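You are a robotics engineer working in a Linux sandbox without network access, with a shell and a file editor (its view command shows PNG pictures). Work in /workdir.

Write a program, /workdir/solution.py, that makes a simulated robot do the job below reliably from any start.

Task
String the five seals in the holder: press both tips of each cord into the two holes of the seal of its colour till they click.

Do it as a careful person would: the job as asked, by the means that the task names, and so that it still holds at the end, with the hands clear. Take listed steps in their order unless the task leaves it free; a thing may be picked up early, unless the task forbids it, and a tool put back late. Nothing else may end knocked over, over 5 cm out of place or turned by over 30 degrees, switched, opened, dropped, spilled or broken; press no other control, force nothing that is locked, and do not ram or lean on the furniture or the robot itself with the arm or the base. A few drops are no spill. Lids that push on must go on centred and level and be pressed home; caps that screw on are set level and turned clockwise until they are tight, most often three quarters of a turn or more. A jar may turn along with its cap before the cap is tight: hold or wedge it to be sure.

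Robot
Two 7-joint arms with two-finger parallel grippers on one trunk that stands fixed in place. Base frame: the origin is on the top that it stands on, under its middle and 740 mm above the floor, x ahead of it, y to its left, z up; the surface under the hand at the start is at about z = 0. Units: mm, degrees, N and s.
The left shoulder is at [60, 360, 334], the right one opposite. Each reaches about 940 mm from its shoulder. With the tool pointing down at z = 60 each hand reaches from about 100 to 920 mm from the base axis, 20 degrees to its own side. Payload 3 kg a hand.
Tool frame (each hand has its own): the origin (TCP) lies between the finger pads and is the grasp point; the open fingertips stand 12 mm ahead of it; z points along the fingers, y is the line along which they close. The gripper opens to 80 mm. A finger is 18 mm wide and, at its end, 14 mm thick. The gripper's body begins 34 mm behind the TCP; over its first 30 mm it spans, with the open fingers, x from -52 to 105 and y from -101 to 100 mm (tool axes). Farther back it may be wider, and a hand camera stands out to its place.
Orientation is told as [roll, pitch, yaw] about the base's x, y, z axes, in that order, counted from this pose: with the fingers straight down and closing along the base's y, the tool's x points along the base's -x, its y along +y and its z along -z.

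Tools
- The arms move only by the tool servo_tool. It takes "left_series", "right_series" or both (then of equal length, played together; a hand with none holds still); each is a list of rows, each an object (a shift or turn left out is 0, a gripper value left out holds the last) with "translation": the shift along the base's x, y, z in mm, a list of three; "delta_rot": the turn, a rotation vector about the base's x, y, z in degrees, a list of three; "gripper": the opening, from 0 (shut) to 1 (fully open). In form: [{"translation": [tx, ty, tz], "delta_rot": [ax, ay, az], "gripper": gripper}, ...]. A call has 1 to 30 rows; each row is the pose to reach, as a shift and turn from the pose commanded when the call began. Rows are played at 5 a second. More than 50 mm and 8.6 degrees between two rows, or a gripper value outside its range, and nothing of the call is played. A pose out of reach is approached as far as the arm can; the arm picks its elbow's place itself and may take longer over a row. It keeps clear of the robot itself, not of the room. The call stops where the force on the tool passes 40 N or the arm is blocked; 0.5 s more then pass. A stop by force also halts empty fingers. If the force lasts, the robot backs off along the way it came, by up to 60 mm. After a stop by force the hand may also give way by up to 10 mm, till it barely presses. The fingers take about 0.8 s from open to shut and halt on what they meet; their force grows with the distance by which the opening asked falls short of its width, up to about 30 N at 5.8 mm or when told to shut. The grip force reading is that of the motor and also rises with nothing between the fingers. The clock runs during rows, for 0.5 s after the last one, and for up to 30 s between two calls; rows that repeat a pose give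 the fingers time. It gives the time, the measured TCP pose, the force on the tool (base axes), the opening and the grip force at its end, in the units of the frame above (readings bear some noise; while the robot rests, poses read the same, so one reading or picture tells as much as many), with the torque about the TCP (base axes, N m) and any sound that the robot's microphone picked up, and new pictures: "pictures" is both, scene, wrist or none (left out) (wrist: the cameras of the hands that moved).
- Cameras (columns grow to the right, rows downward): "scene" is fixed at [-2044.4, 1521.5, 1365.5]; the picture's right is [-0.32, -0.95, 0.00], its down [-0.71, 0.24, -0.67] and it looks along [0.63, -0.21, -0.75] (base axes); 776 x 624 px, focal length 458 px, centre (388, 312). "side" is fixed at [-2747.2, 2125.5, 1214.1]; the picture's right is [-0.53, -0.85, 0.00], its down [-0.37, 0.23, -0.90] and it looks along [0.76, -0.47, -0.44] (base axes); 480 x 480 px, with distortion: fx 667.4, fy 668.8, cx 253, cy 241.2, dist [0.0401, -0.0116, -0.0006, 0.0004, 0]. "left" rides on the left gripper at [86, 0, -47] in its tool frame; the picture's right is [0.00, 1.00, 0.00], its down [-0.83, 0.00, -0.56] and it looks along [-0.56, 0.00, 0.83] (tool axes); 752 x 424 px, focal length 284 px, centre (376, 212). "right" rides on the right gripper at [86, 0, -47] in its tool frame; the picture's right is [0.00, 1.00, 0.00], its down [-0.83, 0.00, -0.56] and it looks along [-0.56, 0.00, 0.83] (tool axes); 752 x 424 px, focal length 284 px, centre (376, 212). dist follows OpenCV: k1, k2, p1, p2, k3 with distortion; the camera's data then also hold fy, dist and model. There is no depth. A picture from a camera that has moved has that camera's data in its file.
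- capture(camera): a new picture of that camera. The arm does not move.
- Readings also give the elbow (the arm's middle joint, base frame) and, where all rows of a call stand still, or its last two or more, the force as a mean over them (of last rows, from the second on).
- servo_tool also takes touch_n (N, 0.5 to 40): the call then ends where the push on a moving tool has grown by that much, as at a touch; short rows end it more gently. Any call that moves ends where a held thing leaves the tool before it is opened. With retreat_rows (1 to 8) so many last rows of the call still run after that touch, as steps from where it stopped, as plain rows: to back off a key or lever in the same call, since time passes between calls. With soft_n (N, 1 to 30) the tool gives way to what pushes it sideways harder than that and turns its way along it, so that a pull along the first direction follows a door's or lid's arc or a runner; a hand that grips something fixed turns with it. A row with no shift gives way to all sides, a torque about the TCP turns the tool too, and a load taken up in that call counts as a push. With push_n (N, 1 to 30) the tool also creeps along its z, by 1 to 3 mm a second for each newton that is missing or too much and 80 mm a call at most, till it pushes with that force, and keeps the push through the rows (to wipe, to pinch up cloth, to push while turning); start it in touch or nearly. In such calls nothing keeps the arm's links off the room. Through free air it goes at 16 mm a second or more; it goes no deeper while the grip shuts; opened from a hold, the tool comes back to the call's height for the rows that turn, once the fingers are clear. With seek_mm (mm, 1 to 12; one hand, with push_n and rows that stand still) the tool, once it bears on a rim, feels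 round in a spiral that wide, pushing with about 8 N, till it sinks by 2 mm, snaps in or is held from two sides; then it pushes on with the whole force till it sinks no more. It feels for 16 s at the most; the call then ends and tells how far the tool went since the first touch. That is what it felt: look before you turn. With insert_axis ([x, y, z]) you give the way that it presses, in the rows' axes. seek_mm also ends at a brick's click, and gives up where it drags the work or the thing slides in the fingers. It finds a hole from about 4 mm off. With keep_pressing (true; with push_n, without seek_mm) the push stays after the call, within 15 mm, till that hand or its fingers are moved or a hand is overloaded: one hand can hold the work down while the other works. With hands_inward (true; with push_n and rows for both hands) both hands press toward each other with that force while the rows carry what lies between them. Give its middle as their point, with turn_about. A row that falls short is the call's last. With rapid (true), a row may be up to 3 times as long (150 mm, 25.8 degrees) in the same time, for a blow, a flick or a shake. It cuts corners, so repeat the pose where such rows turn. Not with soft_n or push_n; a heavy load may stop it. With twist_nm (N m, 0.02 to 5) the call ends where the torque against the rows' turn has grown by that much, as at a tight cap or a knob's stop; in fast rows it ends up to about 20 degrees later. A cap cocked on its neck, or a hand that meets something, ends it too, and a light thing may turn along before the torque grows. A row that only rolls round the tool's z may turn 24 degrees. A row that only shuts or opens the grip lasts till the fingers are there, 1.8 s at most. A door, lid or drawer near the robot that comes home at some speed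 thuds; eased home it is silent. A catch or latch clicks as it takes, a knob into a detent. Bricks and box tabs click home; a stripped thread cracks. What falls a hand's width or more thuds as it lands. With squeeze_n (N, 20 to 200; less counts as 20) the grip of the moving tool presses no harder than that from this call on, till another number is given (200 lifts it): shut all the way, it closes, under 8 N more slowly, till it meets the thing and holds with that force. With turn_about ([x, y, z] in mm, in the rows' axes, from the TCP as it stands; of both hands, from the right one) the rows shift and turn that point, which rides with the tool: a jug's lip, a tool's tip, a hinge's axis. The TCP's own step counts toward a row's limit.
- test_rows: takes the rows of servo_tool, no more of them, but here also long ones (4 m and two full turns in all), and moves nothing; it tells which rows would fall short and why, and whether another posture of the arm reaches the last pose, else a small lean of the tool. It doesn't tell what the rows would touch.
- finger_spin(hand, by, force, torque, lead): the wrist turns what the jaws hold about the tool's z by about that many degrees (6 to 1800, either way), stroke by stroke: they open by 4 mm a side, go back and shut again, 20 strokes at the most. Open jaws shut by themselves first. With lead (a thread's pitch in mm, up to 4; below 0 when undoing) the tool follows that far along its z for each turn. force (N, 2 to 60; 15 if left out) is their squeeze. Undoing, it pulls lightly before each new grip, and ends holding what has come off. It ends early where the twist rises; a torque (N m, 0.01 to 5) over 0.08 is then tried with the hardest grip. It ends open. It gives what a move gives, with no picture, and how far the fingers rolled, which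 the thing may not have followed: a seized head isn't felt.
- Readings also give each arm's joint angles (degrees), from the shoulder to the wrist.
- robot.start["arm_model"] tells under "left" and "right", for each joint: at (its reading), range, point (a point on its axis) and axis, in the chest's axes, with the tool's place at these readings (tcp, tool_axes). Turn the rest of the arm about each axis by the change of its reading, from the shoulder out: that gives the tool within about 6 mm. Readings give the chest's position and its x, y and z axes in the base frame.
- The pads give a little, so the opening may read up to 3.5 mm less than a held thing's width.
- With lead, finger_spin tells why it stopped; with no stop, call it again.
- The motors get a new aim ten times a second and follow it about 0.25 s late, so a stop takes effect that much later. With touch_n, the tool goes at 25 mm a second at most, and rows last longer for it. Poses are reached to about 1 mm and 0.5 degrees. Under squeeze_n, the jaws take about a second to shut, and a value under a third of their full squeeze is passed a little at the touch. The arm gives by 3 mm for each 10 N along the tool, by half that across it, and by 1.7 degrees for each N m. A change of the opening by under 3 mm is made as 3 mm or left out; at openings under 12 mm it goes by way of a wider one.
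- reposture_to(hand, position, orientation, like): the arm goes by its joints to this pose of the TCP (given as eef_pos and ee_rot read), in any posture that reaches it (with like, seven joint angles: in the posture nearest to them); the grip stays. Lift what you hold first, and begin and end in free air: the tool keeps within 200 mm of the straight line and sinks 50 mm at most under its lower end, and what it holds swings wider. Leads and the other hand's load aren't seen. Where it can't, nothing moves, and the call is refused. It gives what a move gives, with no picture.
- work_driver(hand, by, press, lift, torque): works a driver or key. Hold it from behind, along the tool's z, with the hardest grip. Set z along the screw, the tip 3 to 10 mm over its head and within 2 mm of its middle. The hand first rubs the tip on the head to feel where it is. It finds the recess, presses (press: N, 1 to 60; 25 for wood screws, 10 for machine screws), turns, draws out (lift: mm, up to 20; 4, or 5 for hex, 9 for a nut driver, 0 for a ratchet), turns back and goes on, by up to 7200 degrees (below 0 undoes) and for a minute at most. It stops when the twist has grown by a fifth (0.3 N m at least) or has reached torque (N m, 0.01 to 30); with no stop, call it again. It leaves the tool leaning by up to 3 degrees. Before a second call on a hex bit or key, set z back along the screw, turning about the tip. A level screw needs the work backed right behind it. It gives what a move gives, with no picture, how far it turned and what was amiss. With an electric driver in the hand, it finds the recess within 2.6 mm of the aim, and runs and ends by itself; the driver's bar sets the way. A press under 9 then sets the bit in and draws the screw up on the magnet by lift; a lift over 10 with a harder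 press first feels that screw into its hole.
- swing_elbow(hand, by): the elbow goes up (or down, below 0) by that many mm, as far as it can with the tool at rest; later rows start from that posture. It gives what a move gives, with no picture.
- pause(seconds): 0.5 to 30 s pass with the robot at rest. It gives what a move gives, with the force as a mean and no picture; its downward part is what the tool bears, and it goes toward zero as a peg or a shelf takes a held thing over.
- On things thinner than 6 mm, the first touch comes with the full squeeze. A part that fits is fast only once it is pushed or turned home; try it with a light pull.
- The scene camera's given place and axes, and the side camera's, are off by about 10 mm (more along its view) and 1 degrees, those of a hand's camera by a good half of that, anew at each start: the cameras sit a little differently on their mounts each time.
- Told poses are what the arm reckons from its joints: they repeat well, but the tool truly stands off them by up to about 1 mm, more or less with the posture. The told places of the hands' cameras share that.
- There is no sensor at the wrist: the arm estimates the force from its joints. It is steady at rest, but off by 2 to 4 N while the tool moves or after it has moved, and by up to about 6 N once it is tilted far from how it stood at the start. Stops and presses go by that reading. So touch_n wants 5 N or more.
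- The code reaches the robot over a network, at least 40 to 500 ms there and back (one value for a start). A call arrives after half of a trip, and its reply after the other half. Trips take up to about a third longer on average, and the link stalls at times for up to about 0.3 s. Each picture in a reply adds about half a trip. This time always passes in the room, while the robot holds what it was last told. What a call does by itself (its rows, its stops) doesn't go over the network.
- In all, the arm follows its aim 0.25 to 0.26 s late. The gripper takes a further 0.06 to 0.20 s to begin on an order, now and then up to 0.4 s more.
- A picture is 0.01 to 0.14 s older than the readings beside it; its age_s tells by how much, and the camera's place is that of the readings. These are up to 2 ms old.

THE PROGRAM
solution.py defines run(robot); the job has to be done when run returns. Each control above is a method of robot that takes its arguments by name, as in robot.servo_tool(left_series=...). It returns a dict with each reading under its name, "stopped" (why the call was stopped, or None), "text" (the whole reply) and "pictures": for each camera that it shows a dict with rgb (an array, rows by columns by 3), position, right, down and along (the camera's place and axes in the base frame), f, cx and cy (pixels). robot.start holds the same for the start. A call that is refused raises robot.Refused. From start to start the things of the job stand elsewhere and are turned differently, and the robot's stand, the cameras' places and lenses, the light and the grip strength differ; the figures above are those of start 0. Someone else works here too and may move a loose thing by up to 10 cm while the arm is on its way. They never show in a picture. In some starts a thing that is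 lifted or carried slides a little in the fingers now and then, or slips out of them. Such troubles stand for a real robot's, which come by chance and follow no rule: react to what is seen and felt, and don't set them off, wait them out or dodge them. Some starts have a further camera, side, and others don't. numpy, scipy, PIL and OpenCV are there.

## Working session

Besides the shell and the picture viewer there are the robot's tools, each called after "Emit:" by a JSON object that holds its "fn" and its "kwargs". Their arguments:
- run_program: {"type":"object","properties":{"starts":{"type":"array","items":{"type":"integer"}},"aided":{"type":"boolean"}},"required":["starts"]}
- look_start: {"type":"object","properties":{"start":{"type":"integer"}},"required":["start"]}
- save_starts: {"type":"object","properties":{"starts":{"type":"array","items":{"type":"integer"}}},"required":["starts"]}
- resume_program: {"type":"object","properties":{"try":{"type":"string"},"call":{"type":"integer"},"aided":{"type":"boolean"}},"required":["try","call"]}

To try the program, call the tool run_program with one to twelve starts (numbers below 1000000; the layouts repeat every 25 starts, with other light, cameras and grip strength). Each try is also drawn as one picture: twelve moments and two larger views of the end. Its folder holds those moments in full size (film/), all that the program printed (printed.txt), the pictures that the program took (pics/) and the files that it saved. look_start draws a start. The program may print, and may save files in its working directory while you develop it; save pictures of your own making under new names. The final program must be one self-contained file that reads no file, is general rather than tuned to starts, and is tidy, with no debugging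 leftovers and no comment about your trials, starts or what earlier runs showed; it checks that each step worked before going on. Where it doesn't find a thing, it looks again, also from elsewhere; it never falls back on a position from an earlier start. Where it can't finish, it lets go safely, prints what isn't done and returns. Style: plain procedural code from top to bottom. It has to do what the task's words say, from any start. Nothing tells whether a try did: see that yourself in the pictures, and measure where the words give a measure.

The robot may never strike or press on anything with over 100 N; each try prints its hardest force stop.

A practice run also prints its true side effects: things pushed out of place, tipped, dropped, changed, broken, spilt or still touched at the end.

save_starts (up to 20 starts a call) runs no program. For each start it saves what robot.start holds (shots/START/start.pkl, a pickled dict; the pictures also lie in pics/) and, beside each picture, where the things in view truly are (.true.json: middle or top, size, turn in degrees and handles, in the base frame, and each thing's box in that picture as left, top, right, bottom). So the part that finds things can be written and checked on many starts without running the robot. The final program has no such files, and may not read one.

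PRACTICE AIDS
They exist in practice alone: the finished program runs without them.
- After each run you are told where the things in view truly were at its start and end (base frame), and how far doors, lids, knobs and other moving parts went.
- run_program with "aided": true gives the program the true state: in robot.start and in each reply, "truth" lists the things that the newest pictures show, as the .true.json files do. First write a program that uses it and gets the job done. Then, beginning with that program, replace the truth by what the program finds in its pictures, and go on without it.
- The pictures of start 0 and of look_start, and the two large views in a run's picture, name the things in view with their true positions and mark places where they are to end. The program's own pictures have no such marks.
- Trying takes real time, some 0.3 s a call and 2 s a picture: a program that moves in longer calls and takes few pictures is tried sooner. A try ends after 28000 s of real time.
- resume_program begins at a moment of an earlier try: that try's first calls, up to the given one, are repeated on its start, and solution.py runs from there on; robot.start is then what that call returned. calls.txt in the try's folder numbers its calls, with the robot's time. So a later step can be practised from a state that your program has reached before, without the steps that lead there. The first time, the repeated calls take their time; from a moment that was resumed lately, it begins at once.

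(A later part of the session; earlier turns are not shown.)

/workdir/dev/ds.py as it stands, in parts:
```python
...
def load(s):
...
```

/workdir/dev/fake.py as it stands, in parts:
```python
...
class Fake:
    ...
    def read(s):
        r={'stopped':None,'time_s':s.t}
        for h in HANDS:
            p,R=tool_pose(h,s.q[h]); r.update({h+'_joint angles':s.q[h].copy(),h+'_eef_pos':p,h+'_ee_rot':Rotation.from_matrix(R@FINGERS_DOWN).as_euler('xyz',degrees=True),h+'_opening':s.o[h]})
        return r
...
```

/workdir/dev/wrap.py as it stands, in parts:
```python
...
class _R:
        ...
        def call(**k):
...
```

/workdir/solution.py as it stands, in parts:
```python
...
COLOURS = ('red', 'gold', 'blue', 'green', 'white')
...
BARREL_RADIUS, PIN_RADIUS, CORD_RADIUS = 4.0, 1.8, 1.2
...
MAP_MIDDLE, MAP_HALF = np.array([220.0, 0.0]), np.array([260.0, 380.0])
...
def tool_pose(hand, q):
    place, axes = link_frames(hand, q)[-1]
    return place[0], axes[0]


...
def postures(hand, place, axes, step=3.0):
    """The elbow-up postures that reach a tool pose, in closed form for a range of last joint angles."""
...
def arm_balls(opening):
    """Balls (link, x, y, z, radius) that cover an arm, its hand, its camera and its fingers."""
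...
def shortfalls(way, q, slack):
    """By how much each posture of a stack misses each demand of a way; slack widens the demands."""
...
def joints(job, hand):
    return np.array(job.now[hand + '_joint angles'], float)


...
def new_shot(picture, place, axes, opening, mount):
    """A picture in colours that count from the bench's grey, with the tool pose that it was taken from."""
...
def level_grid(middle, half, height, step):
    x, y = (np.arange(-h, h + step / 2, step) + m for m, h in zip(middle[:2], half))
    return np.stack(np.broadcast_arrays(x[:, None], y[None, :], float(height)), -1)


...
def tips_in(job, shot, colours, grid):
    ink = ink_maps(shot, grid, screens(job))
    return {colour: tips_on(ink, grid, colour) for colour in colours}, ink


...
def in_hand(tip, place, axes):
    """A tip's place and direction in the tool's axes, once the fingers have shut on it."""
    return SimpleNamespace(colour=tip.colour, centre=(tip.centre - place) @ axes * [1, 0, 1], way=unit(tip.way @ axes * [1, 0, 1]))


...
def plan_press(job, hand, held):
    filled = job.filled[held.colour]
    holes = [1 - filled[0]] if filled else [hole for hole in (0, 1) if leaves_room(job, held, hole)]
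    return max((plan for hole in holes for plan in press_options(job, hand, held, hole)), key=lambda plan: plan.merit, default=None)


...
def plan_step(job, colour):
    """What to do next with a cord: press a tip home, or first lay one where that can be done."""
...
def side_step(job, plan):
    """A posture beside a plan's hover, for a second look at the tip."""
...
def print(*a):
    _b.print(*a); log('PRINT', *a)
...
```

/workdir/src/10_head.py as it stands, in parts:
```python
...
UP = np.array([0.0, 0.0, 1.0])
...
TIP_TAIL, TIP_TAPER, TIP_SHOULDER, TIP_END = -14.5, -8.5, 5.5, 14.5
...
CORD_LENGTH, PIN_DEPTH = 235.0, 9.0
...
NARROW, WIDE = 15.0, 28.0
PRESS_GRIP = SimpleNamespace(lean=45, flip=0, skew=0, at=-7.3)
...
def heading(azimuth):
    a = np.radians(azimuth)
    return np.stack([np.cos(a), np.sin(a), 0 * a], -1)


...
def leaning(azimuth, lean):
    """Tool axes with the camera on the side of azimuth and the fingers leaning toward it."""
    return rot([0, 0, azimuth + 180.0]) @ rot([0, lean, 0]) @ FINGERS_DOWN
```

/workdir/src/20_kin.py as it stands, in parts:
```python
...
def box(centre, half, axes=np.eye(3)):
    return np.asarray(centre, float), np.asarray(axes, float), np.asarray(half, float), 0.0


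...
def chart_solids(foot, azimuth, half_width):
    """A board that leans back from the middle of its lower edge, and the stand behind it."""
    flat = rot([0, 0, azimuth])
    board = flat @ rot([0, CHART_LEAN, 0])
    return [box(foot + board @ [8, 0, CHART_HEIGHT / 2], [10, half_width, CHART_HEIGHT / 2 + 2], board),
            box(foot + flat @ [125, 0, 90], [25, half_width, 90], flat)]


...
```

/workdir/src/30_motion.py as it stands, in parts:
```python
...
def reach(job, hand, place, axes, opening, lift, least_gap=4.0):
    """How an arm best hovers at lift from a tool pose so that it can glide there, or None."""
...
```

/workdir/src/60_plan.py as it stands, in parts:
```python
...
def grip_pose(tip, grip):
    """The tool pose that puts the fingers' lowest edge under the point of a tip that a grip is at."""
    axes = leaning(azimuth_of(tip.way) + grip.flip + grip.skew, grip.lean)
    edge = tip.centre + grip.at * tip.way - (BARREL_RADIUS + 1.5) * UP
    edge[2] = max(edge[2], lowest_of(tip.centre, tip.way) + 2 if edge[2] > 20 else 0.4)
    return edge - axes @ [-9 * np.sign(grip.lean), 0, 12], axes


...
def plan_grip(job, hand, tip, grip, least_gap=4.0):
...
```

```bash
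cd /workdir && cut -c1-220 runs/012_start114/log.txt | head -50; echo ------; cut -c1-220 runs/012_start109/log.txt | head -50
```

```text
  25 c17 mount left [  7.2  -5.1 -10.2  -0.1  -0.2  -0. ] [0.1 0.3] [5, 2, 5, 2]
  57 c36 mount right [ 1.6  4.5  9.2 -0.1 -0.1 -0.5] [0.1 0.2] [5, 3, 4, 2]
  57 c36 chart (array([469.4, -68. ,  -0. ]), -1.0)
  62 c39 survey 0 {'red': [(180.0, -152.0, 10), (185.0, -190.0, 10)], 'gold': [(179.0, 130.0, -30), (199.0, 163.0, -30)], 'blue': [(112.0, -192.0, 0), (113.0, -234.0, 0)], 'green': [(188.0, 51.0, 0), (188.0, 13.0, 0)], '
  62 c39 choices [('red', 3.1), ('gold', 4.6), ('blue', 9.3), ('green', 4.0), ('white', 9.4)]
  62 c39 STEP red move right [ 179.9 -152.     4. ] (0, 180, 0, -2.0) 0.0
  62 c39 PRINT Trying again: there is no clear way to the next posture.
  70 c42 survey 0 {'red': [(180.0, -152.0, 10), (185.0, -190.0, 10)], 'gold': [(179.0, 130.0, -30), (198.0, 163.0, -30)], 'blue': [(112.0, -192.0, 0), (113.0, -234.0, 0)], 'green': [(188.0, 51.0, 0), (188.0, 13.0, 0)], '
  70 c42 STEP red move right [ 184.9 -190.1    4. ] (0, 180, 0, -2.0) 0.0
  70 c42 PRINT Trying again: there is no clear way to the next posture.
  75 c45 survey 0 {'red': [(180.0, -152.0, 10), (185.0, -190.0, 10)], 'gold': [(179.0, 130.0, -30), (198.0, 163.0, -30)], 'blue': [(112.0, -192.0, 0), (113.0, -234.0, 0)], 'green': [(188.0, 51.0, 0), (188.0, 13.0, 0)], '
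  75 c45 STEP red move right [ 184.9 -190.1    4. ] (0, 180, 0, -2.0) 0.0
  75 c45 PRINT Trying again: there is no clear way to the next posture.
  80 c48 survey 0 {'red': [(180.0, -152.0, 10), (185.0, -190.0, 10)], 'gold': [(179.0, 130.0, -30), (198.0, 163.0, -30)], 'blue': [(112.0, -192.0, 0), (113.0, -234.0, 0)], 'green': [(188.0, 51.0, 0), (188.0, 13.0, 0)], '
  80 c48 choices [('red', 7.9), ('gold', 4.4), ('blue', 8.3), ('green', 4.3), ('white', 8.9)]
  80 c48 STEP green move right [188.  51.   4.] (0, 0, 0, -2.0) 0.0
  94 c55 fit [186.2  51.7   3.3] 1 0 T-me [ 1.8 -0.7  0.7] yaw -90.0 tilt 90
 100 c59 gripped [-0.1  0.6  0.7] [-0.2 -0.4  0.6] 6.6 [0.2, -0.7, -1.3]
 101 c60 lay [ 132.8 -120.9    4. ] -180 0.6 False
 104 c61 REFUSED reposture_to it found no way there; nothing moved [  78.6   16.8  -26.8  149.5 -129.9  -11.1 -145.5]
 104 c61 PRINT Trying again: the arm found no way to its next posture.
 104 c61 lay [ 106.8 -121.1    4. ] -180 1.2 False
 116 c69 view failed there is no clear way to the next posture
 116 c69 view failed there is no clear way to the next posture
 116 c69 view failed there is no clear way to the next posture
 116 c69 view failed there is no clear way to the next posture
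 116 c69 view failed there is no clear way to the next posture
 116 c69 view failed there is no clear way to the next posture
 116 c69 view failed there is no clear way to the next posture
 116 c69 view failed there is no clear way to the next posture
 116 c69 view failed there is no clear way to the next posture
 116 c69 view failed there is no clear way to the next posture
 116 c69 view failed there is no clear way to the next posture
 116 c69 view failed there is no clear way to the next posture
 116 c69 survey 3 {'red': [], 'gold': [], 'blue': [], 'green': [], 'white': []}
 116 c69 choices []
 116 c69 PRINT Giving up: no loose tip can be taken.
 116 c69 view failed there is no clear way to the next posture
 116 c69 view failed there is no clear way to the next posture
 116 c69 view failed there is no clear way to the next posture
 116 c69 PRINT The right arm stays where it is: there is no clear way to the next posture.
 116 c69 PRINT Not strung: red (2 of 2 tips), gold (2 of 2 tips), blue (2 of 2 tips), green (2 of 2 tips), white (2 of 2 tips)
------
  26 c18 mount left [-4.   2.6 -7.2 -0.3  0.2 -0. ] [0.1 0.1] [5, 2, 5, 2]
  51 c34 mount right [-4.1 -5.8 -0.9 -0.   0.1 -0.1] [0.1 0.3] [5, 2, 5, 2]
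  51 c34 chart (array([420., -24.,   0.]), 4.0)
  55 c37 survey 0 {'red': [(199.0, -77.0, 0), (196.0, -39.0, 0)], 'gold': [(183.0, 210.0, 0), (180.0, 171.0, 0)], 'blue': [(162.0, -189.0, -10), (169.0, -150.0, -10)], 'green': [(198.0, 127.0, -10), (194.0, 89.0, -10)], 
  55 c37 choices [('red', 7.8), ('gold', 4.8), ('blue', 5.0), ('green', 6.8), ('white', 5.5)]
  55 c37 STEP gold move right [183. 210.   4.] (0, 180, 0, -2.0) 0.0
  67 c43 fit [183.  210.5   2.9] -5 2 T-me [ 1.  -0.5  1.1] yaw -95.0 tilt 90
  72 c46 gripped [ 0.2  0.1 -0.6] [ 0.4 -0.  -0.6] 6.5 [0.6, -0.4, 0.5]
  74 c47 lay [118.9  59.4   4. ] -180 1.2 False
  94 c61 survey 0 {'red': [(195.0, -38.0, 0), (200.0, -76.0, 0)], 'gold': [(117.0, 54.0, 180), (180.0, 170.0, 0)], 'blue': [(170.0, -151.0, -10), (162.0, -188.0, -10)], 'green': [(194.0, 90.0, -10), (200.0, 128.0, -10)],
  94 c61 STEP gold move right [180. 170.   4.] (0, 180, 0, -2.0) 0.0
 106 c69 fit [179.4 168.3   3.1] -5 2 T-me [ 0.6 -0.3  0.9] yaw -95.0 tilt 90
 112 c73 gripped [ 0.  -0.2  0.5] [ 0.  -0.1 -0.5] 6.5 [0.0, -0.3, 1.6]
 113 c74 lay [131.6 129.4   4. ] -180 2.4 False
 134 c88 survey 0 {'red': [(200.0, -77.0, 0), (196.0, -38.0, 0)], 'gold': [(117.0, 53.0, 180), (132.0, 135.0, -160)], 'blue': [(162.0, -188.0, -10), (170.0, -150.0, -10)], 'green': [(194.0, 90.0, -10), (198.0, 128.0, -10
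 134 c88 STEP gold press right [117.  53.   4.] (45, 0, 0, -7.3) 1.3
 142 c94 fit [118.2  52.6   2.3] -180 0 T-me [-0.2  0.4  1.7] yaw 90.0 tilt 90
 148 c98 gripped [-0.6  0.2  1.2] [-0.2 -0.6  0.4] 6.8 [0.2, -3.5, 5.9]
 151 c101 held 0.0 0.0 brass 0.86 T-me [ 0.1  0.3 -0.6] yaw 90.0 tilt 90
 151 c101 press 0 132 41
 151 c101 PRINT Trying again: there is no clear way to the next posture.
 151 c101 lay [131.4 169.4   4. ] -180 1.0 False
 164 c110 survey 0 {'red': [(198.0, -78.0, 0), (197.0, -39.0, 0)], 'gold': [(132.0, 171.0, 180), (132.0, 132.0, -170)], 'blue': [(162.0, -189.0, -10), (169.0, -151.0, -10)], 'green': [(194.0, 87.0, -10), (198.0, 127.0, -
 164 c110 STEP gold press right [132. 171.   4.] (45, 0, 0, -7.3) 0.0
 170 c116 fit [132.3 172.3   3.2] -180 2 T-me [-0.3  0.7  0.8] yaw 90.0 tilt 90
 176 c120 gripped [ 0.4 -0.   0.5] [ 0.6 -0.1 -0.7] 6.5 [1.4, -1.4, 1.1]
 179 c123 held 0.0 0.0 brass 0.86 T-me [-0.3  0.5 -0.1] yaw 90.0 tilt 90
 179 c123 press 0 132 41
 179 c123 PRINT Trying again: there is no clear way to the next posture.
 179 c123 lay [118.7  99.4   4. ] -180 2.1 False
 191 c132 survey 0 {'red': [(197.0, -39.0, 0), (200.0, -77.0, 0)], 'gold': [(133.0, 132.0, -170), (121.0, 95.0, 170)], 'blue': [(170.0, -152.0, -10), (162.0, -189.0, -10)], 'green': [(194.0, 88.0, 0), (198.0, 126.0, -10)
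 191 c132 STEP gold press right [133.  132.5   4. ] (45, 0, 0, -7.3) 1.8
 198 c138 fit [132.3 132.7   3.6] -166 1 T-me [-0.3  0.3  0.4] yaw 103.0 tilt 90
 204 c142 gripped [-0.1  0.1  1.3] [ 0.3 -0.4  0.8] 6.8 [2.1, -3.4, 4.2]
 206 c145 held 0.0 0.5 brass 0.90 T-me [ 0.4 -0.2  0.3] yaw 102.0 tilt 90
 206 c145 press 0 132 41
 206 c145 PRINT Trying again: there is no clear way to the next posture.
 206 c145 lay [131.3 199.4   4. ] 155 2.0 False
 219 c154 survey 0 {'red': [(198.0, -78.0, 0), (197.0, -39.0, 0)], 'gold': [(132.0, 200.0, 150), (121.0, 95.0, 170)], 'blue': [(170.0, -151.0, -10), (162.0, -188.0, -10)], 'green': [(198.0, 126.0, -10), (193.0, 89.0, 0)]
 219 c154 choices [('red', 5.0), ('gold', 0), ('blue', 6.2), ('green', 7.1), ('white', 6.1)]
 219 c154 STEP red move right [198. -78.   4.] (0, 180, 0, -2.0) 0.0
 219 c154 PRINT Trying again: there is no clear way to the next posture.
 226 c157 survey 0 {'red': [(200.0, -77.0, 0), (197.0, -39.0, 0)], 'gold': [(132.0, 200.0, 150), (120.0, 95.0, 180)], 'blue': [(170.0, -151.0, -10), (162.0, -188.0, -10)], 'green': [(197.0, 127.0, -10), (193.0, 89.0, 0)]
 226 c157 STEP red move right [197. -39.   4.] (20, 0, 0, -2.0) 0.0
 236 c163 fit [194.6 -39.2   3.5] 4 -2 T-me [1.4 0.2 0.5] yaw -86.0 tilt 90
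 240 c166 gripped [ 0.3 -0.4  0. ] [0.7 0.2 0.2] 6.5 [-1.2, 0.8, 0.6]
 242 c167 lay [118.4 169.3   4. ] -180 1.2 False
 257 c177 survey 0 {'red': [(195.0, -59.0, -80), (118.0, 171.0, 170)], 'gold': [(132.0, 198.0, 150), (121.0, 95.0, 170)], 'blue': [(170.0, -151.0, -10), (162.0, -189.0, -10)], 'green': [(198.0, 126.0, -10), (192.0, 88.0,
 257 c177 STEP red move right [195.3 -59.    4. ] (-15, 180, 50, -2.0) 0.0
 269 c185 fit [195.2 -58.8   4.1] -83 3 T-me [-0.2 -0.2 -0.1] yaw -172.0 tilt 90
```

```bash
cd /workdir && cat runs/012_start1*/log.txt | grep REFUSED | cut -d' ' -f3- | cut -c1-160 | sed 's/[0-9]\+/N/g' | cut -c1-130 | sort | uniq -c | sort -rn | head; grep -n -E "push|seek|above|holes|press |held" runs/012_start109/log.txt | cut -c1-200 | head -60
```

```text
      2 cN REFUSED reposture_to it found no way there; nothing moved [ N.   N.N  N.N N.N -N.N  N.N -N.N]
      2 cN REFUSED reposture_to it found no way there; nothing moved [ N.   N.N  N.  N.N -N.N  N.N -N.N]
      2 cN REFUSED reposture_to it found no way there; nothing moved [  N.N   N.N  -N.N  N.N -N.   -N.N  -N. ]
      1 cN REFUSED reposture_to it found no way there; nothing moved [ N.N  N.N  N.N N.N -N.N  N.N -N.N]
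      1 cN REFUSED reposture_to it found no way there; nothing moved [ N.N  N.N  N.N N.N  N.N  -N.N -N.N]
      1 cN REFUSED reposture_to it found no way there; nothing moved [ N.N  N.N  -N.  N.N -N.N   N.N  N.N]
      1 cN REFUSED reposture_to it found no way there; nothing moved [ N.N  N.N   N.N N.N -N.N  N.N -N.N]
      1 cN REFUSED reposture_to it found no way there; nothing moved [  N.N   N.N  -N.N  N.N -N.N  -N.N -N.N]
      1 cN REFUSED reposture_to it found no way there; nothing moved [  N.N   N.N  -N.   N.N -N.N  -N.N   N. ]
      1 REFUSED reposture_to it found no way there; nothing moved [N.N  N.N -N.N N.N -N.N   N.N  N.N]
16: 134 c88 STEP gold press right [117.  53.   4.] (45, 0, 0, -7.3) 1.3
19: 151 c101 held 0.0 0.0 brass 0.86 T-me [ 0.1  0.3 -0.6] yaw 90.0 tilt 90
20: 151 c101 press 0 132 41
24: 164 c110 STEP gold press right [132. 171.   4.] (45, 0, 0, -7.3) 0.0
27: 179 c123 held 0.0 0.0 brass 0.86 T-me [-0.3  0.5 -0.1] yaw 90.0 tilt 90
28: 179 c123 press 0 132 41
32: 191 c132 STEP gold press right [133.  132.5   4. ] (45, 0, 0, -7.3) 1.8
35: 206 c145 held 0.0 0.5 brass 0.90 T-me [ 0.4 -0.2  0.3] yaw 102.0 tilt 90
36: 206 c145 press 0 132 41
71: 379 c255 STEP green press right [198.  126.8   4. ] (45, 0, 0, -7.3) 2.6
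75: 386 c259 STEP green press right [198.  126.7   4. ] (45, 0, 0, -7.3) 3.0
79: 394 c263 STEP green press right [198. 127.   4.] (45, 0, 0, -7.3) 2.8
101: 459 c306 STEP white press right [ 107. -107.    4.] (45, 0, 0, -7.3) 0.0
104: 473 c318 held 0.5 0.0 brass 0.90 T-me [-0.5  0.1  0.1] yaw 91.0 tilt 90
105: 473 c318 press 0 124 39
118: 524 c350 STEP blue press right [ 154.8 -165.     4. ] (45, 0, 0, -7.3) 0.0
121: 539 c362 held -0.5 0.0 brass 0.86 T-me [ 0.8 -1.1  0.1] yaw -163.0 tilt 90
122: 539 c362 press 0 132 42
126: 554 c372 STEP blue press right [119.  58.   4.] (45, 0, 0, -7.3) 2.8
129: 569 c385 held 0.0 0.0 brass 0.83 T-me [ 0.  -0.2  0.3] yaw 89.0 tilt 90
130: 569 c385 press 0 132 42
135: 581 c394 STEP blue press right [118.  89.   4.] (45, 0, 0, -7.3) 0.0
138: 597 c406 held 0.0 0.0 brass 0.82 T-me [-0.2  0.5 -0.3] yaw 90.0 tilt 89
139: 597 c406 press 0 132 42
143: 611 c415 STEP blue press right [103.3  -3.3   4. ] (45, 0, 0, -7.3) 0.0
146: 625 c427 held -0.5 0.0 brass 0.84 T-me [-1.   1.  -0.5] yaw 65.0 tilt 90
147: 625 c427 press 0 132 42
151: 638 c436 STEP blue press right [118.  85.   4.] (45, 0, 0, -7.3) 0.0
154: 653 c449 held 0.0 0.0 brass 0.84 T-me [-0.1  0.4 -0.2] yaw 89.0 tilt 90
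155: 653 c449 press 0 132 42
160: 665 c458 STEP green press right [198.  125.5   4. ] (45, 0, 0, -7.3) 2.5
164: 675 c462 STEP green press right [198. 127.   4.] (45, 0, 0, -7.3) 2.4
168: 678 c465 STEP green press right [197. 127.   4.] (45, 0, 0, -7.3) 2.7
173: 680 c468 STEP gold press left [147.7  72.5   4. ] (45, 0, 0, -7.3) 1.7
181: 730 c498 STEP gold press left [105. 129.   4.] (45, 0, 0, -7.3) 0.0
184: 742 c507 STEP gold press left [105. 129.   4.] (45, 0, 0, -7.3) 0.0
187: 756 c519 held 0.0 0.5 brass 0.88 T-me [-0.8 -0.8 -0.2] yaw -90.0 tilt 90
188: 756 c519 press 1 -132 41
189: 766 c525 held -0.5 -0.5 brass 0.77 T-me [ 0.1  0.  -0.8] yaw 29.0 tilt 1
190: 766 c525 holes [270.7 109.9  53.9] [array([0.9, 1. ]), array([1. , 1.2])] [[271.0, 110.0, 31.0]]
191: 770 c529 above [271.6 121.5  53.9] T-me [-0.6 -0.5 -1.4] yaw 29.0 tilt 1 [[271.0, 110.0, 31.0]]
192: 773 c530 push 14 [-0.3 -0.2 10.3] stop None [-0.9, -0.3, 0.2]
193: 791 c531 seek [-2.1 -4.3 -5.6] None None
194: 794 c532 push 32 [ 0.2 -0.3 10.5] stop None [-0.6, 1.4, 1.8]
199: 822 c552 STEP white press left [130. -20.   4.] (45, 0, 0, -7.3) 0.1
202: 839 c565 held -7.0 2.0 brass 0.16 T-me [-6.3 -3.1  0.4] yaw 92.0 tilt 90
206: 854 c577 STEP white press left [ 131. -146.    4.] (45, 0, 0, -7.3) 0.0
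209: 869 c589 held 0.0 0.5 brass 0.84 T-me [-0.4 -0.8 -0.5] yaw 85.0 tilt 90
210: 869 c589 press 1 -132 41
211: 879 c595 held -7.0 2.0 brass 0.10 T-me [ 1.8 -1.6 -7.4] yaw 162.0 tilt 0
215: 902 c610 STEP white press left [ 132. -181.    4.] (45, 0, 0, -7.3) 0.0
218: 916 c622 held -0.5 0.5 brass 0.81 T-me [-0.3 -0.9  0.4] yaw 90.0 tilt 90
219: 916 c622 press 1 -132 41
220: 926 c628 held -7.0 2.0 brass 0.08 T-me [ 1.2 -2.  -7.4] yaw 166.0 tilt 0
225: 952 c646 STEP blue press left [131.  11.   4.] (45, 0, 0, -7.3) 0.0
228: 970 c659 held 0.0 0.0 brass 0.81 T-me [-0.1 -0.2  0.1] yaw 91.0 tilt 90
229: 970 c659 press 1 -132 41
230: 980 c665 held -0.5 0.0 brass 0.68 T-me [-0.3 -0.8 -1. ] yaw -153.0 tilt 1
231: 980 c665 holes [270.9  30.   53.9] [array([1.1, 1.2]), array([1.2, 1.4])] [[271.0, 30.0, 31.0]]
232: 984 c669 above [272.   41.8  53.9] T-me [-0.   0.2 -1.4] yaw -154.0 tilt 1 [[271.0, 30.0, 31.0]]
```

```bash
cd /workdir && ls runs/012_start109 | head -30 | tr '\n' ' '; sed -n 95,104p runs/012_start109/calls.txt | cut -c1-250; grep -h REFUSED runs/012_start1*/log.txt | sed 's/.*moved//' | head -30; grep -n -E "push|seek|above|holes" runs/012_start1*/log.txt | cut -d: -f3- | cut -c1-170 | head -60
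```

```text
calls.txt film film.png job034.pkl job058.pkl job085.pkl job1029.pkl job107.pkl job1077.pkl job1089.pkl job1110.pkl job1130.pkl job1157.pkl job129.pkl job151.pkl job154.pkl job174.pkl job198.pkl job210.pkl job230.pkl job251.pkl job256.pkl job260.pkl job263.pkl job284.pkl job302.pkl job324.pkl job347.pkl job369.pkl job391.pkl 95 144.3 s servo_tool
96 146.1 s servo_tool
97 147.4 s servo_tool
98 148.6 s servo_tool
99 150.1 s servo_tool
100 151.2 s pause
101 151.4 s capture
102 154.3 s reposture_to
103 155.8 s servo_tool
104 157.6 s servo_tool
 [ 42.   47.3  49.5 115.4 -84.2  80.6 -29.7]
 [ 42.2  47.1  49.3 115.4 -84.1  80.4 -29.7]
 [ 77.   27.2  10.  122.6 -69.3  54.3 -39.1]
 [  92.3   19.3  -36.   150.1 -140.9  -17.9   20. ]
 [  60.8   19.3  -19.4  155.1 -153.   -23.6  -10. ]
 [  60.8   19.3  -19.4  155.1 -153.   -23.6  -10. ]
 [ 39.5  14.4  34.7 159.1  52.4  -2.6 -63.5]
 [ 43.   46.2  48.2 115.7 -83.3  79.5 -29.7]
 [ 77.   27.2  10.  122.6 -69.3  54.3 -39.1]
 [ 77.4  27.2   9.8 122.6 -69.1  54.2 -39.1]
 [  62.   -11.5    1.9  161.    39.    35.5 -135.2]
 [ 68.8   2.2  -7.8 159.   50.5  35.9 -33.5]
 [108.5  24.3 -38.8 140.8 -65.2   7.2  32.3]
 [ 119.7    3.8  -63.4  167.8 -119.5   -1.6 -157.9]
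 [ 119.     3.9  -62.9  167.  -121.9   -1.  -159.7]
 [ 60.4  10.7  -3.  154.5 -74.4   7.1  39.8]
 [ 56.6  14.2   1.4 151.8 -75.4   5.8  48.5]
 [  78.6   16.8  -26.8  149.5 -129.9  -11.1 -145.5]
 766 c525 holes [270.7 109.9  53.9] [array([0.9, 1. ]), array([1. , 1.2])] [[271.0, 110.0, 31.0]]
 770 c529 above [271.6 121.5  53.9] T-me [-0.6 -0.5 -1.4] yaw 29.0 tilt 1 [[271.0, 110.0, 31.0]]
 773 c530 push 14 [-0.3 -0.2 10.3] stop None [-0.9, -0.3, 0.2]
 791 c531 seek [-2.1 -4.3 -5.6] None None
 794 c532 push 32 [ 0.2 -0.3 10.5] stop None [-0.6, 1.4, 1.8]
 980 c665 holes [270.9  30.   53.9] [array([1.1, 1.2]), array([1.2, 1.4])] [[271.0, 30.0, 31.0]]
 984 c669 above [272.   41.8  53.9] T-me [-0.   0.2 -1.4] yaw -154.0 tilt 1 [[271.0, 30.0, 31.0]]
 988 c670 push 14 [ 0.4 -0.3 10.2] stop None [-0.5, 0.5, 0.4]
1005 c671 seek [-1.9 -4.  -6.2] None None
1009 c672 push 32 [-0.4 -0.8 10. ] stop None [-1.2, 1.2, 1.9]
1401 c950 holes [271.2 -50.   53.9] [array([1. , 1.4]), array([1.1, 1.7])] [[271.0, -50.0, 31.0]]
1406 c954 above [272.2 -38.   53.9] T-me [-0.2 -1.  -0.4] yaw 164.0 tilt 9 [[271.0, -50.0, 31.0]]
1409 c955 push 14 [ 0.7 -0.9 13. ] stop None [0.3, 1.1, 1.3]
1417 c956 seek [-0.8  3.2 -8.9] stopped in row 2 (left hand): it sank and bears again, or is held from two sides; the commanded pose is now the measured one None
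1420 c957 push 32 [-0.9 -0.1 10. ] stop None [-1.0, 1.4, 3.3]
1496 c1012 holes [271.6 111.   53.9] [] []
1500 c1016 above [271.6 121.5  53.9] T-me [ 0.4  0.5 -1.4] yaw 26.0 tilt 0 []
1505 c1017 push 14 [-0.1  0.2 -0.1] None None [-0.8, 1.7, 1.6]
1507 c1018 push 32 [-0.1 -0.1 -0. ] None None [-0.8, -0.6, 0.5]
1567 c1060 holes [271.6 111.   53.9] [] []
1572 c1064 above [271.6 121.5  53.9] T-me [ 0.4 -0.5 -2.4] yaw 26.0 tilt 0 []
1577 c1065 push 14 [-0.1 -0.  -0.2] None None [-1.5, 0.0, 0.7]
1579 c1066 push 32 [ 0.  -0.1  0.2] None None [-1.7, 1.2, -1.3]
```

View /workdir/runs/012_start109/film.png

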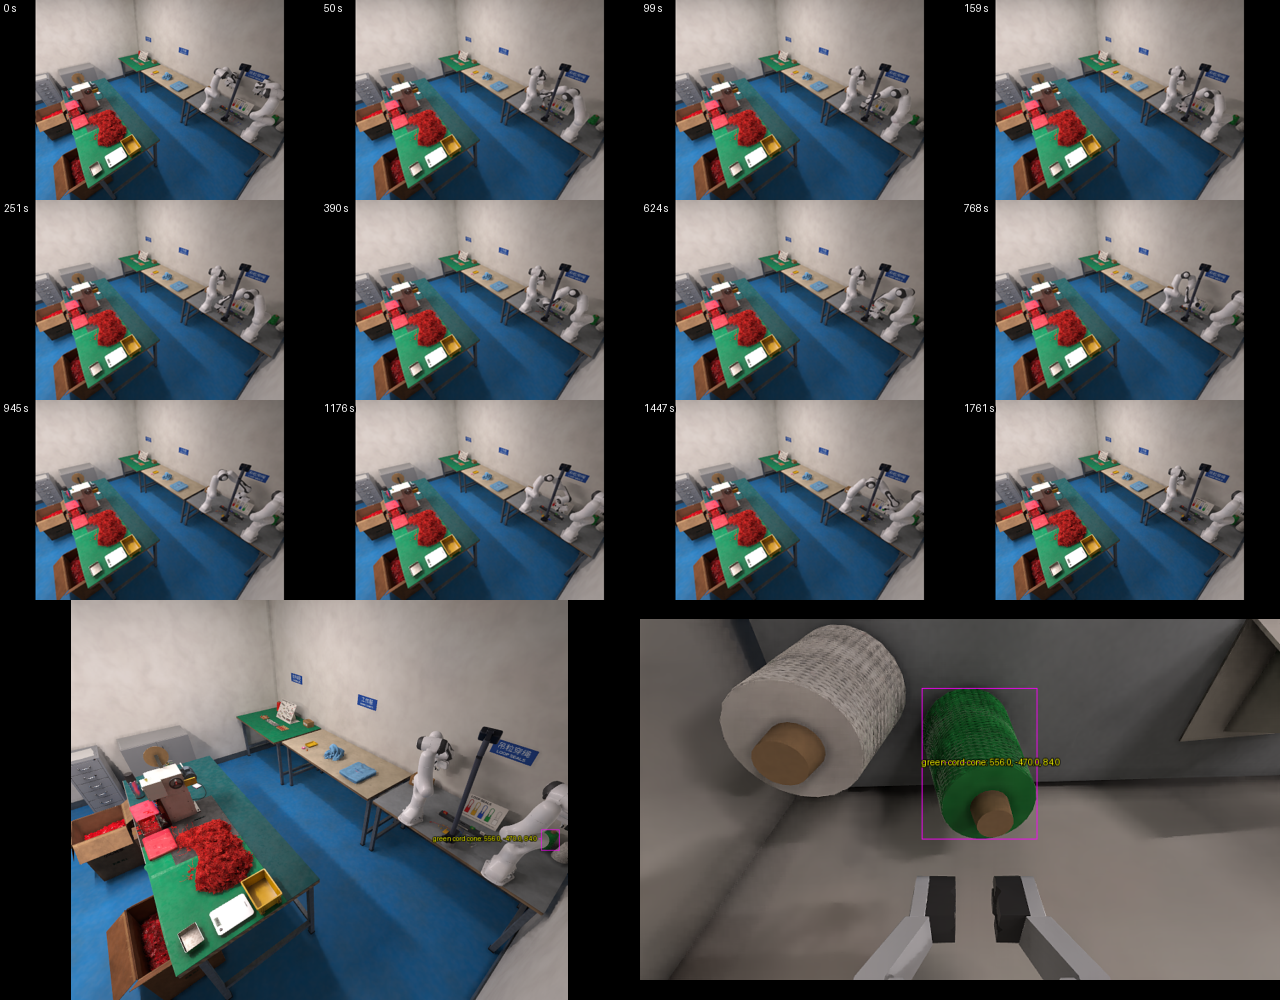

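```bash
cd /workdir && ls runs/012_start109/pics | grep png | tr '\n' ' ' | cut -c1-1500; ls runs/012_start109/shot*.pkl | wc -l;  ls runs/012_start109/pics/*.png | wc -l; sed -n 186,200p runs/012_start109/log.txt | cut -c1-200
```

```text
000_left.png 000_right.png 000_scene.png 000_side.png 008_left.png 014_left.png 017_left.png 022_left.png 031_right.png 035_right.png 038_right.png 042_right.png 046_right.png 050_right.png 053_right.png 076_right.png 082_right.png 086_right.png 1006_left.png 1009_left.png 1012_left.png 1015_left.png 1021_left.png 1027_left.png 1031_left.png 1048_left.png 1051_left.png 1055_left.png 1058_left.png 1061_left.png 1064_left.png 1070_left.png 1073_left.png 1076_left.png 1079_left.png 1085_left.png 1090_left.png 1094_left.png 109_right.png 1112_left.png 1115_left.png 1118_left.png 1121_left.png 1124_left.png 1127_left.png 112_right.png 1133_left.png 1139_left.png 1143_left.png 1159_left.png 1163_left.png 1166_left.png 1169_left.png 116_right.png 1172_left.png 1179_left.png 1182_left.png 1193_left.png 1198_left.png 1201_left.png 1216_left.png 1225_right.png 1228_right.png 1243_right.png 1246_right.png 1249_right.png 124_right.png 1256_right.png 1265_right.png 134_right.png 138_right.png 141_right.png 149_right.png 159_right.png 162_right.png 166_right.png 173_right.png 183_right.png 187_right.png 190_right.png 193_right.png 209_right.png 215_right.png 218_right.png 236_right.png 239_right.png 242_right.png 249_right.png 253_right.png 256_right.png 270_right.png 274_right.png 277_right.png 294_right.png 299_right.png 305_right.png 309_right.png 312_right.png 315_right.png 334_right.png 337_right.png 340_right.png 355_right.png 358_right.png 361_right.png 367_right.png 377_right.png 3
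222
226
 753 c516 gripped [0.2 0.5 0.1] [0.3 0.5 0.2] 6.5 [-2.5, -0.5, -1.9]
 756 c519 held 0.0 0.5 brass 0.88 T-me [-0.8 -0.8 -0.2] yaw -90.0 tilt 90
 756 c519 press 1 -132 41
 766 c525 held -0.5 -0.5 brass 0.77 T-me [ 0.1  0.  -0.8] yaw 29.0 tilt 1
 766 c525 holes [270.7 109.9  53.9] [array([0.9, 1. ]), array([1. , 1.2])] [[271.0, 110.0, 31.0]]
 770 c529 above [271.6 121.5  53.9] T-me [-0.6 -0.5 -1.4] yaw 29.0 tilt 1 [[271.0, 110.0, 31.0]]
 773 c530 push 14 [-0.3 -0.2 10.3] stop None [-0.9, -0.3, 0.2]
 791 c531 seek [-2.1 -4.3 -5.6] None None
 794 c532 push 32 [ 0.2 -0.3 10.5] stop None [-0.6, 1.4, 1.8]
 798 c534 PRINT Trying again: the gold tip did not click.
 798 c534 lay [119.7  90.5   4. ] -180 2.8 False
 822 c552 survey 2 {'red': [(106.0, 209.0, 130), (127.0, 183.0, 150)], 'gold': [(132.0, 204.0, 150), (171.0, 120.0, 80)], 'blue': [(105.0, 41.0, -160), (131.0, 11.0, 180)], 'green': [(198.0, 131.0, 0)
 822 c552 choices [('red', 10.8), ('gold', 14.5), ('blue', 0), ('green', 0), ('white', 0)]
 822 c552 STEP white press left [130. -20.   4.] (45, 0, 0, -7.3) 0.1
 831 c558 fit [131.  -19.6   3.9] -178 -1 T-me [-0.  -0.4  0.1] yaw 90.0 tilt 90
```

```bash
cd /workdir && cat > dev/pic.py <<'E'
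import sys, glob, re, os, cv2, numpy as np
# pic.py run cols scale crop call...
run, cols, scale, crop = sys.argv[1], int(sys.argv[2]), float(sys.argv[3]), sys.argv[4]
d = glob.glob('/workdir/runs/%s*' % run)[0]
num = lambda f: int(re.findall(r'\d+', os.path.basename(f))[0])
shots = sorted(map(num, glob.glob(d + '/shot*.pkl')))
pics = sorted([f for f in glob.glob(d + '/pics/*.png') if num(f) > 0], key=num)
ims = []
for c in sys.argv[5:]:
    k = int(np.argmin([abs(s - int(c)) for s in shots]))
    im = cv2.imread(pics[k])
    if crop != '-':
        x0, y0, x1, y1 = map(int, crop.split(',')); im = im[y0:y1, x0:x1]
    im = cv2.resize(im, None, fx=scale, fy=scale, interpolation=cv2.INTER_CUBIC if scale > 1 else cv2.INTER_AREA)
    cv2.putText(im, 'c%d' % shots[k], (4, 16), 0, 0.5, (0, 255, 255), 1)
    ims.append(im)
while len(ims) % cols: ims.append(0 * ims[0])
cv2.imwrite('/tmp/v.png', np.vstack([np.hstack(ims[i:i + cols]) for i in range(0, len(ims), cols)]))
E
python3 dev/pic.py 012_start109 3 1.3 200,100,560,400 525 529 552 589 595 669
```

```text
(no output)
```

View /tmp/v.png

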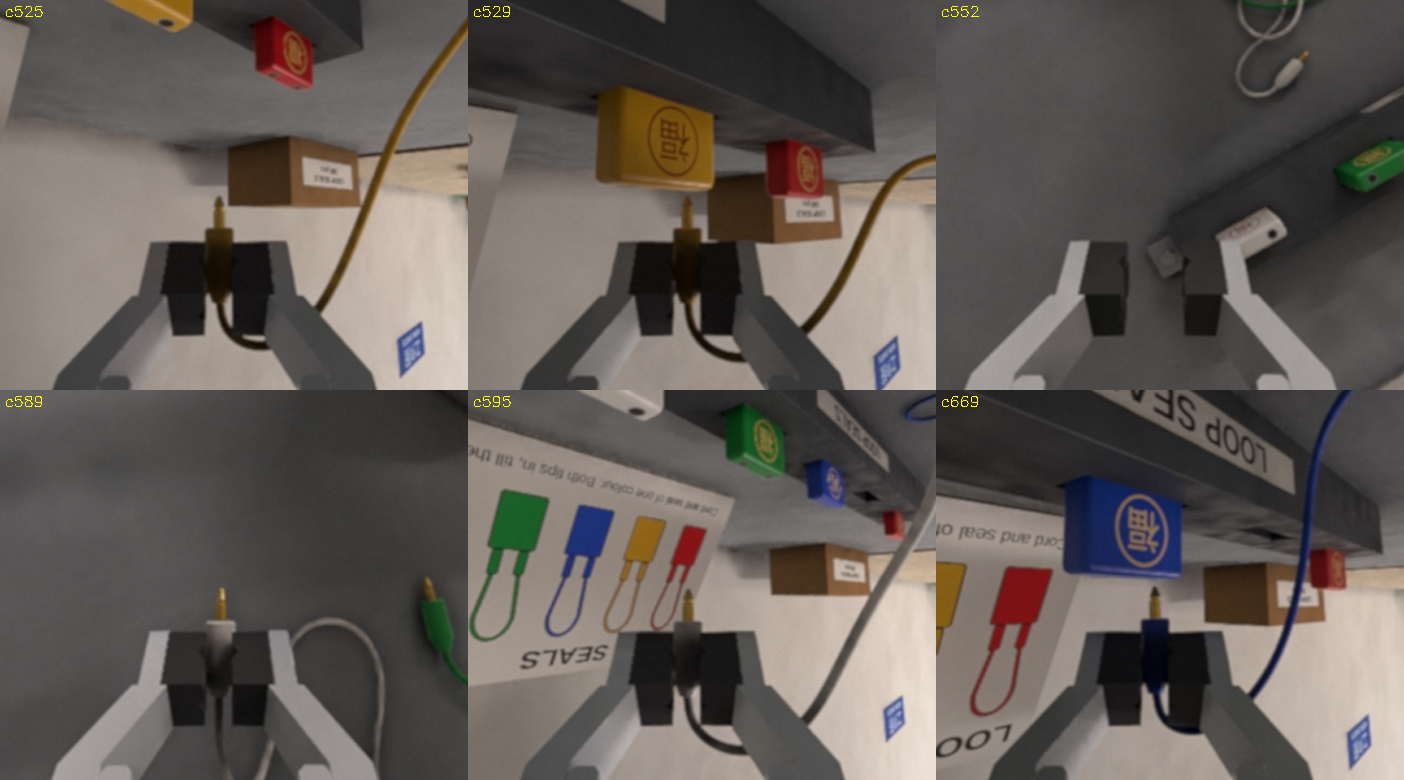

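```bash
cd /workdir && grep -r -h -i -o ".\{200\}snap.\{80\}" runs/00*/printed.txt | head -5; cat dev/exp.py | head -50; grep -c HEARD runs/012*/log.txt; grep -h HEARD runs/012*/log.txt | head
```

```text
np.set_printoptions(precision=1,suppress=True,linewidth=200)
def joints(h): return np.array(S['last'][h+'_joint angles'],float)
def bestq(h,p,R,near=None,**k):
    q=postures(h,np.array(p,float),R,step=3)
    if not len(q): return None
    c=clearance(h,q,**k)
    m=np.minimum(q-LIMITS[:,0],LIMITS[:,1]-q).min(1)
    near=joints(h) if near is None else near
    s=np.minimum(m,20)+3*np.minimum(c,15)-0.1*np.linalg.norm(q-near,axis=1)
    return q[s.argmax()]
def go(h,p,R,q=None):
    q=bestq(h,p,R) if q is None else q
    if q is None: print('NO IK'); return
    t0=S['last']['time_s']; q0=joints(h)
    print('  path clear', clearance(h,np.linspace(q0,q,30)).min())
    try: r=note(S['robot'].reposture_to(hand=h,position=list(map(float,p)),orientation=rpy(R).tolist(),like=q.tolist()))
    except S['robot'].Refused as e:
        print('REFUSED',e); return
    a,A=pose(h)
    print('go',h,np.array(p,float),'err',a-p,rvec(A@R.T),'q',q,'dq',joints(h)-q,'dt',round(r['time_s']-t0,1),'max',np.abs(q-q0).max().round(),r['stopped'])
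    return r
def extra(r):
    return {k:v for k,v in r.items() if not k.startswith(('left','right','chest','head')) and k not in('text','pictures','truth','stopped')}
def look_at(c,t,up=(0,0,1)):
    al=unit(np.array(t,float)-c); ri=unit(np.cross(up,al)); dn=np.cross(al,ri)
    Rc=np.array([[0,1,0],[-0.827,0,-0.5623],[-0.5623,0,0.827]]).T
    R=np.stack([ri,dn,al],1)@Rc.T
    R=Rot.from_matrix(R).as_matrix()
    return campose(c,R)
def grip(h,w,n=2,**k):
    r=note(S['robot'].servo_tool(**{h+'_series':[{'gripper':w/80}]*n},**k))
    print('grip',h,w,r[h+'_opening'],r[h+'_grasp_force'],r[h+'_wrist_force'],extra(r))
    return r
def tips(r,name):
    for x in r.get('truth',[]):
        if name in x['name']: print('   T',x['name'],x['centre'],x.get('yaw'),x.get('tilt'),{k:v for k,v in x.items() if k not in ('name','centre','size','yaw','tilt','foot_top_z','box','corners','top_z')})
runs/012_start109/log.txt:0
runs/012_start110/log.txt:0
runs/012_start114/log.txt:0
```

```bash
cd /workdir; grep -r -l -i "snap" runs/0*/ --include=*.txt | head; grep -r -h -i -B6 -A3 "snap" runs/00*/ --include=*.txt | cut -c1-330 | head -50
```

```text
runs/007_start3/printed.txt
1 [ 0.4 -0.4 -0.4] [-2.3, 3.8, 2.2] {'time_s': 50.8} None
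2 [ 0.3 -0.2 -1.1] [-2.3, 2.6, 3.0] {'time_s': 52.1} None
3 [ 0.2 -0.4 -2.2] [-2.7, 1.4, 3.5] {'time_s': 53.4} None
4 [ 0.3 -0.3 -3.4] [-2.7, -0.2, 6.1] {'time_s': 54.6} None
5 [ 0.2 -0.2 -4.5] [-1.3, 0.3, 8.9] {'time_s': 55.9} None
6 [ 0.2 -0.3 -6.4] [-2.4, -1.3, 7.5] {'time_s': 57.2} None
7 [ 0.3 -0.4 -7.5] [-0.4, -0.7, 7.4] {'time_s': 58.5, 'heard': 'snap'} None
8 [ 0.2 -0.6 -8.3] [-1.1, -1.9, 12.1] {'time_s': 59.7} None
9 [ 0.1 -0.6 -8.3] [-1.6, -2.9, 16.0] {'time_s': 61.0} None
10 [ 0.1 -0.5 -8.4] [-2.1, -4.7, 23.6] {'time_s': 62.3} None
```

```bash
cd /workdir && cat > dev/off.py <<'E'
import sys, glob, pickle, re, os
sys.path.insert(0, '/workdir')
import numpy as np
src = ''.join(open(f).read() for f in sorted(glob.glob('/workdir/src/*.py')))
exec(compile(src, '/workdir/solution.py', 'exec'))
np.set_printoptions(precision=1, suppress=True, linewidth=200, legacy='1.25')
def log(*a): print(*a)
def truth(*a): return ''
num = lambda f: int(re.findall(r'\d+', os.path.basename(f))[0])
def rundir(run): return glob.glob('/workdir/runs/%s*' % run)[0]
def load_shot(run, c):
    d = rundir(run)
    shots = sorted(map(num, glob.glob(d + '/shot*.pkl')))
    pics = sorted([f for f in glob.glob(d + '/pics/*.png') if num(f) > 0], key=num)
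    k = int(np.argmin([abs(s - c) for s in shots]))
    s = pickle.load(open(d + '/shot%03d.pkl' % shots[k], 'rb'))
    rgb = cv2.imread(pics[k])[..., ::-1]
    shot = new_shot(dict(rgb=rgb, f=s['f'], cx=s['middle'][0] + .5, cy=s['middle'][1] + .5), s['place'], s['axes'], s['opening'], s['mount'])
    shot.truth, shot.hand, shot.raw, shot.q = s['truth'], s['hand'], rgb, s.get('q')
    return shot
def load_job(run, c):
    d = rundir(run)
    n = max(k for k in map(num, glob.glob(d + '/job*.pkl')) if k <= c)
    job = SimpleNamespace(**pickle.load(open(d + '/job%03d.pkl' % n, 'rb')))
    job.grid = level_grid(MAP_MIDDLE, MAP_HALF, BARREL_RADIUS, 1)
    m = min(k for k in map(num, glob.glob(d + '/shot*.pkl')) if k > n)
    shot = load_shot(run, m)
    found, job.ink = tips_in(job, shot, COLOURS, job.grid)
    job.tips = {c: [t for t in found[c] if t.score > 1.15][:2 - len(job.filled[c])] for c in COLOURS}
    return job
def worst(way, q):
    m = shortfalls(way, q, 0)
    B = arm_balls(15); nb = len(B)
    for qq, r in zip(q, m):
        k = r.argmax()
        print(qq.round(), tool_pose(way.hand, qq)[0].round(), round(r[k], 1), B[k] if k < nb else 'joint %d' % (k - nb + 1) if k < nb + 7 else 'fence %d' % (k - nb - 7))
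E
cat > /tmp/a.py <<'E'
exec(open('/workdir/dev/off.py').read())
job = load_job('012_start109', 88)
step = plan_step(job, 'gold')
p = step.pick
held = in_hand(p.tip, p.place, p.axes)
pr = plan_press(job, p.hand, held)
print(p.hand, p.hover, pr.hover, tool_pose(p.hand, p.hover)[0], tool_pose(p.hand, pr.hover)[0])
print(postures(p.hand, p.place + p.lift, p.axes, 10).round())
print(postures(p.hand, pr.place + pr.lift, pr.axes, 10).round())
job = load_job('012_start114', 39)
step = plan_step(job, 'red')
p = step.pick
print(p.hand, p.grip, p.hover, side_step(job, p), joints(job, p.hand))
E
python3 /tmp/a.py
```

```text
right [ 55.1  22.9  12.3 137.5  48.2  52.   26. ] [  22.4   48.5   65.3  114.8  -66.4   99.6 -193. ] [126.4  53.   60.2] [249.8  95.7 133.9]
[[110.  31. -43. 135.  68.  71.  15.]
 [ 59.  23.   8. 137.  50.  53.  25.]
 [ 28.  28.  38. 139.  35.  44.  35.]
 [ 13.  35.  50. 140.  21.  40.  45.]
 [  5.  42.  57. 141.   7.  38.  55.]
 [ -1.  50.  60. 141.  -7.  38.  65.]
 [ -7.  58.  63. 140. -21.  40.  75.]
 [-12.  67.  65. 139. -35.  45.  85.]]
[[  57.   26.   24.  117.  -45.   78. -205.]
 [  26.   43.   60.  115.  -62.   95. -195.]
 [ 147.   64.  -73.  120.   24.   67.  105.]]
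right namespace(lean=0, flip=180, skew=0, at=-2.0) [  71.6   11.8  -28.8  160.4 -148.2  -10.8 -178. ] [  86.1   15.3  -33.1  153.9 -147.6  -15.6 -167.5] [ 49.1  -0.9  -1.7 131.9  24.9  75.1  35.1]
```

```bash
cd /workdir && cat > /tmp/a.py <<'E'
exec(open('/workdir/dev/off.py').read())
job = load_job('012_start109', 88)
job.things['holder'] = [box([271,0,15],[23,280,15])]
job.things['chart'] = chart_solids(np.array([330.,0,0]),0,300)
tip = SimpleNamespace(colour='red', centre=BARREL_RADIUS * UP, way=heading(0))
held = in_hand(tip, *grip_pose(tip, PRESS_GRIP))
print('press, right hand')
for y in (-230,-150,-70,10,90,170,240):
    job.things['seals'] = [box([271,y+80*k,42],[7,19.5,12]) for k in range(-2,3)]
    for az in (100,132,180,-132,-100):
        axes = leaning(az, -45)
        place = np.array([271,y,54.]) - axes @ (held.centre + TIP_END * held.way) - PIN_DEPTH * UP
        p = reach(job,'right',place,axes,NARROW,65*UP)
        if p: print(y, az, p.hover.round(), round(p.merit))
print('pick')
for y in (-200,-100,0,100,200):
    for az in (0,45,90,135,180,-135,-90,-45):
        t = SimpleNamespace(colour='red', centre=np.array([130,y,4.]), way=heading(az))
        p = plan_grip(job,'right',t,PRESS_GRIP)
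        if p: print(y, az, p.hover.round(), round(p.merit))
E
python3 /tmp/a.py
```

```text
press, right hand
-150 132 [ 119.   -8.  -54.  161.  -54.   62. -202.] 33
-150 180 [ -15.  -50.   84.  164. -131.   -9. -154.] 27
-70 132 [  -7.   30.   79.  145.  -64.   83. -193.] 42
10 132 [  10.   38.   69.  130.  -64.   91. -193.] 42
10 -132 [ -43.   59.   83.  163. -141.   55.  101.] 36
90 132 [  20.   53.   69.  113.  -70.  103. -193.] 42
90 -132 [ -26.   68.   81.  152. -137.   64.   98.] 40
170 -132 [ 106.   24.  -38.  125. -141.    7. -193.] 41
240 -132 [   2.   67.   75.  126. -130.   62.   98.] 41
pick
-200 180 [126.  24. -74. 168.  60.  67. -10.] 32
-200 -135 [ 61.   8.  -3. 164.  12.  54.   2.] 39
-200 -90 [ 63.   8.  11. 164. -15.  54.  -1.] 39
-100 135 [-34.  64.  74. 158. 117. -19. -40.] 37
-100 180 [ 60.  11.  -4. 158.  49.  52.  11.] 43
-100 -135 [ 59.  16.   6. 148.  15.  60.   8.] 39
0 135 [ 23.  16.  42. 157.  97.  32.  14.] 41
0 180 [ 58.  18.   5. 144.  49.  53.  20.] 42
0 -135 [ 70.  25.   0. 131.  19.  67.  11.] 43
100 135 [ 85.  20. -12. 143. 100.  43.  26.] 37
100 180 [ 61.  27.   7. 128.  48.  56.  29.] 42
100 -135 [ 70.  36.   3. 110.  18.  75.  17.] 42
200 90 [  15.   54.   56.  128. -153.   25.  -76.] 26
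200 135 [ 39.  36.  39. 127.  79.  19.  38.] 40
200 180 [ 64.  38.   7. 110.  45.  60.  38.] 41
```

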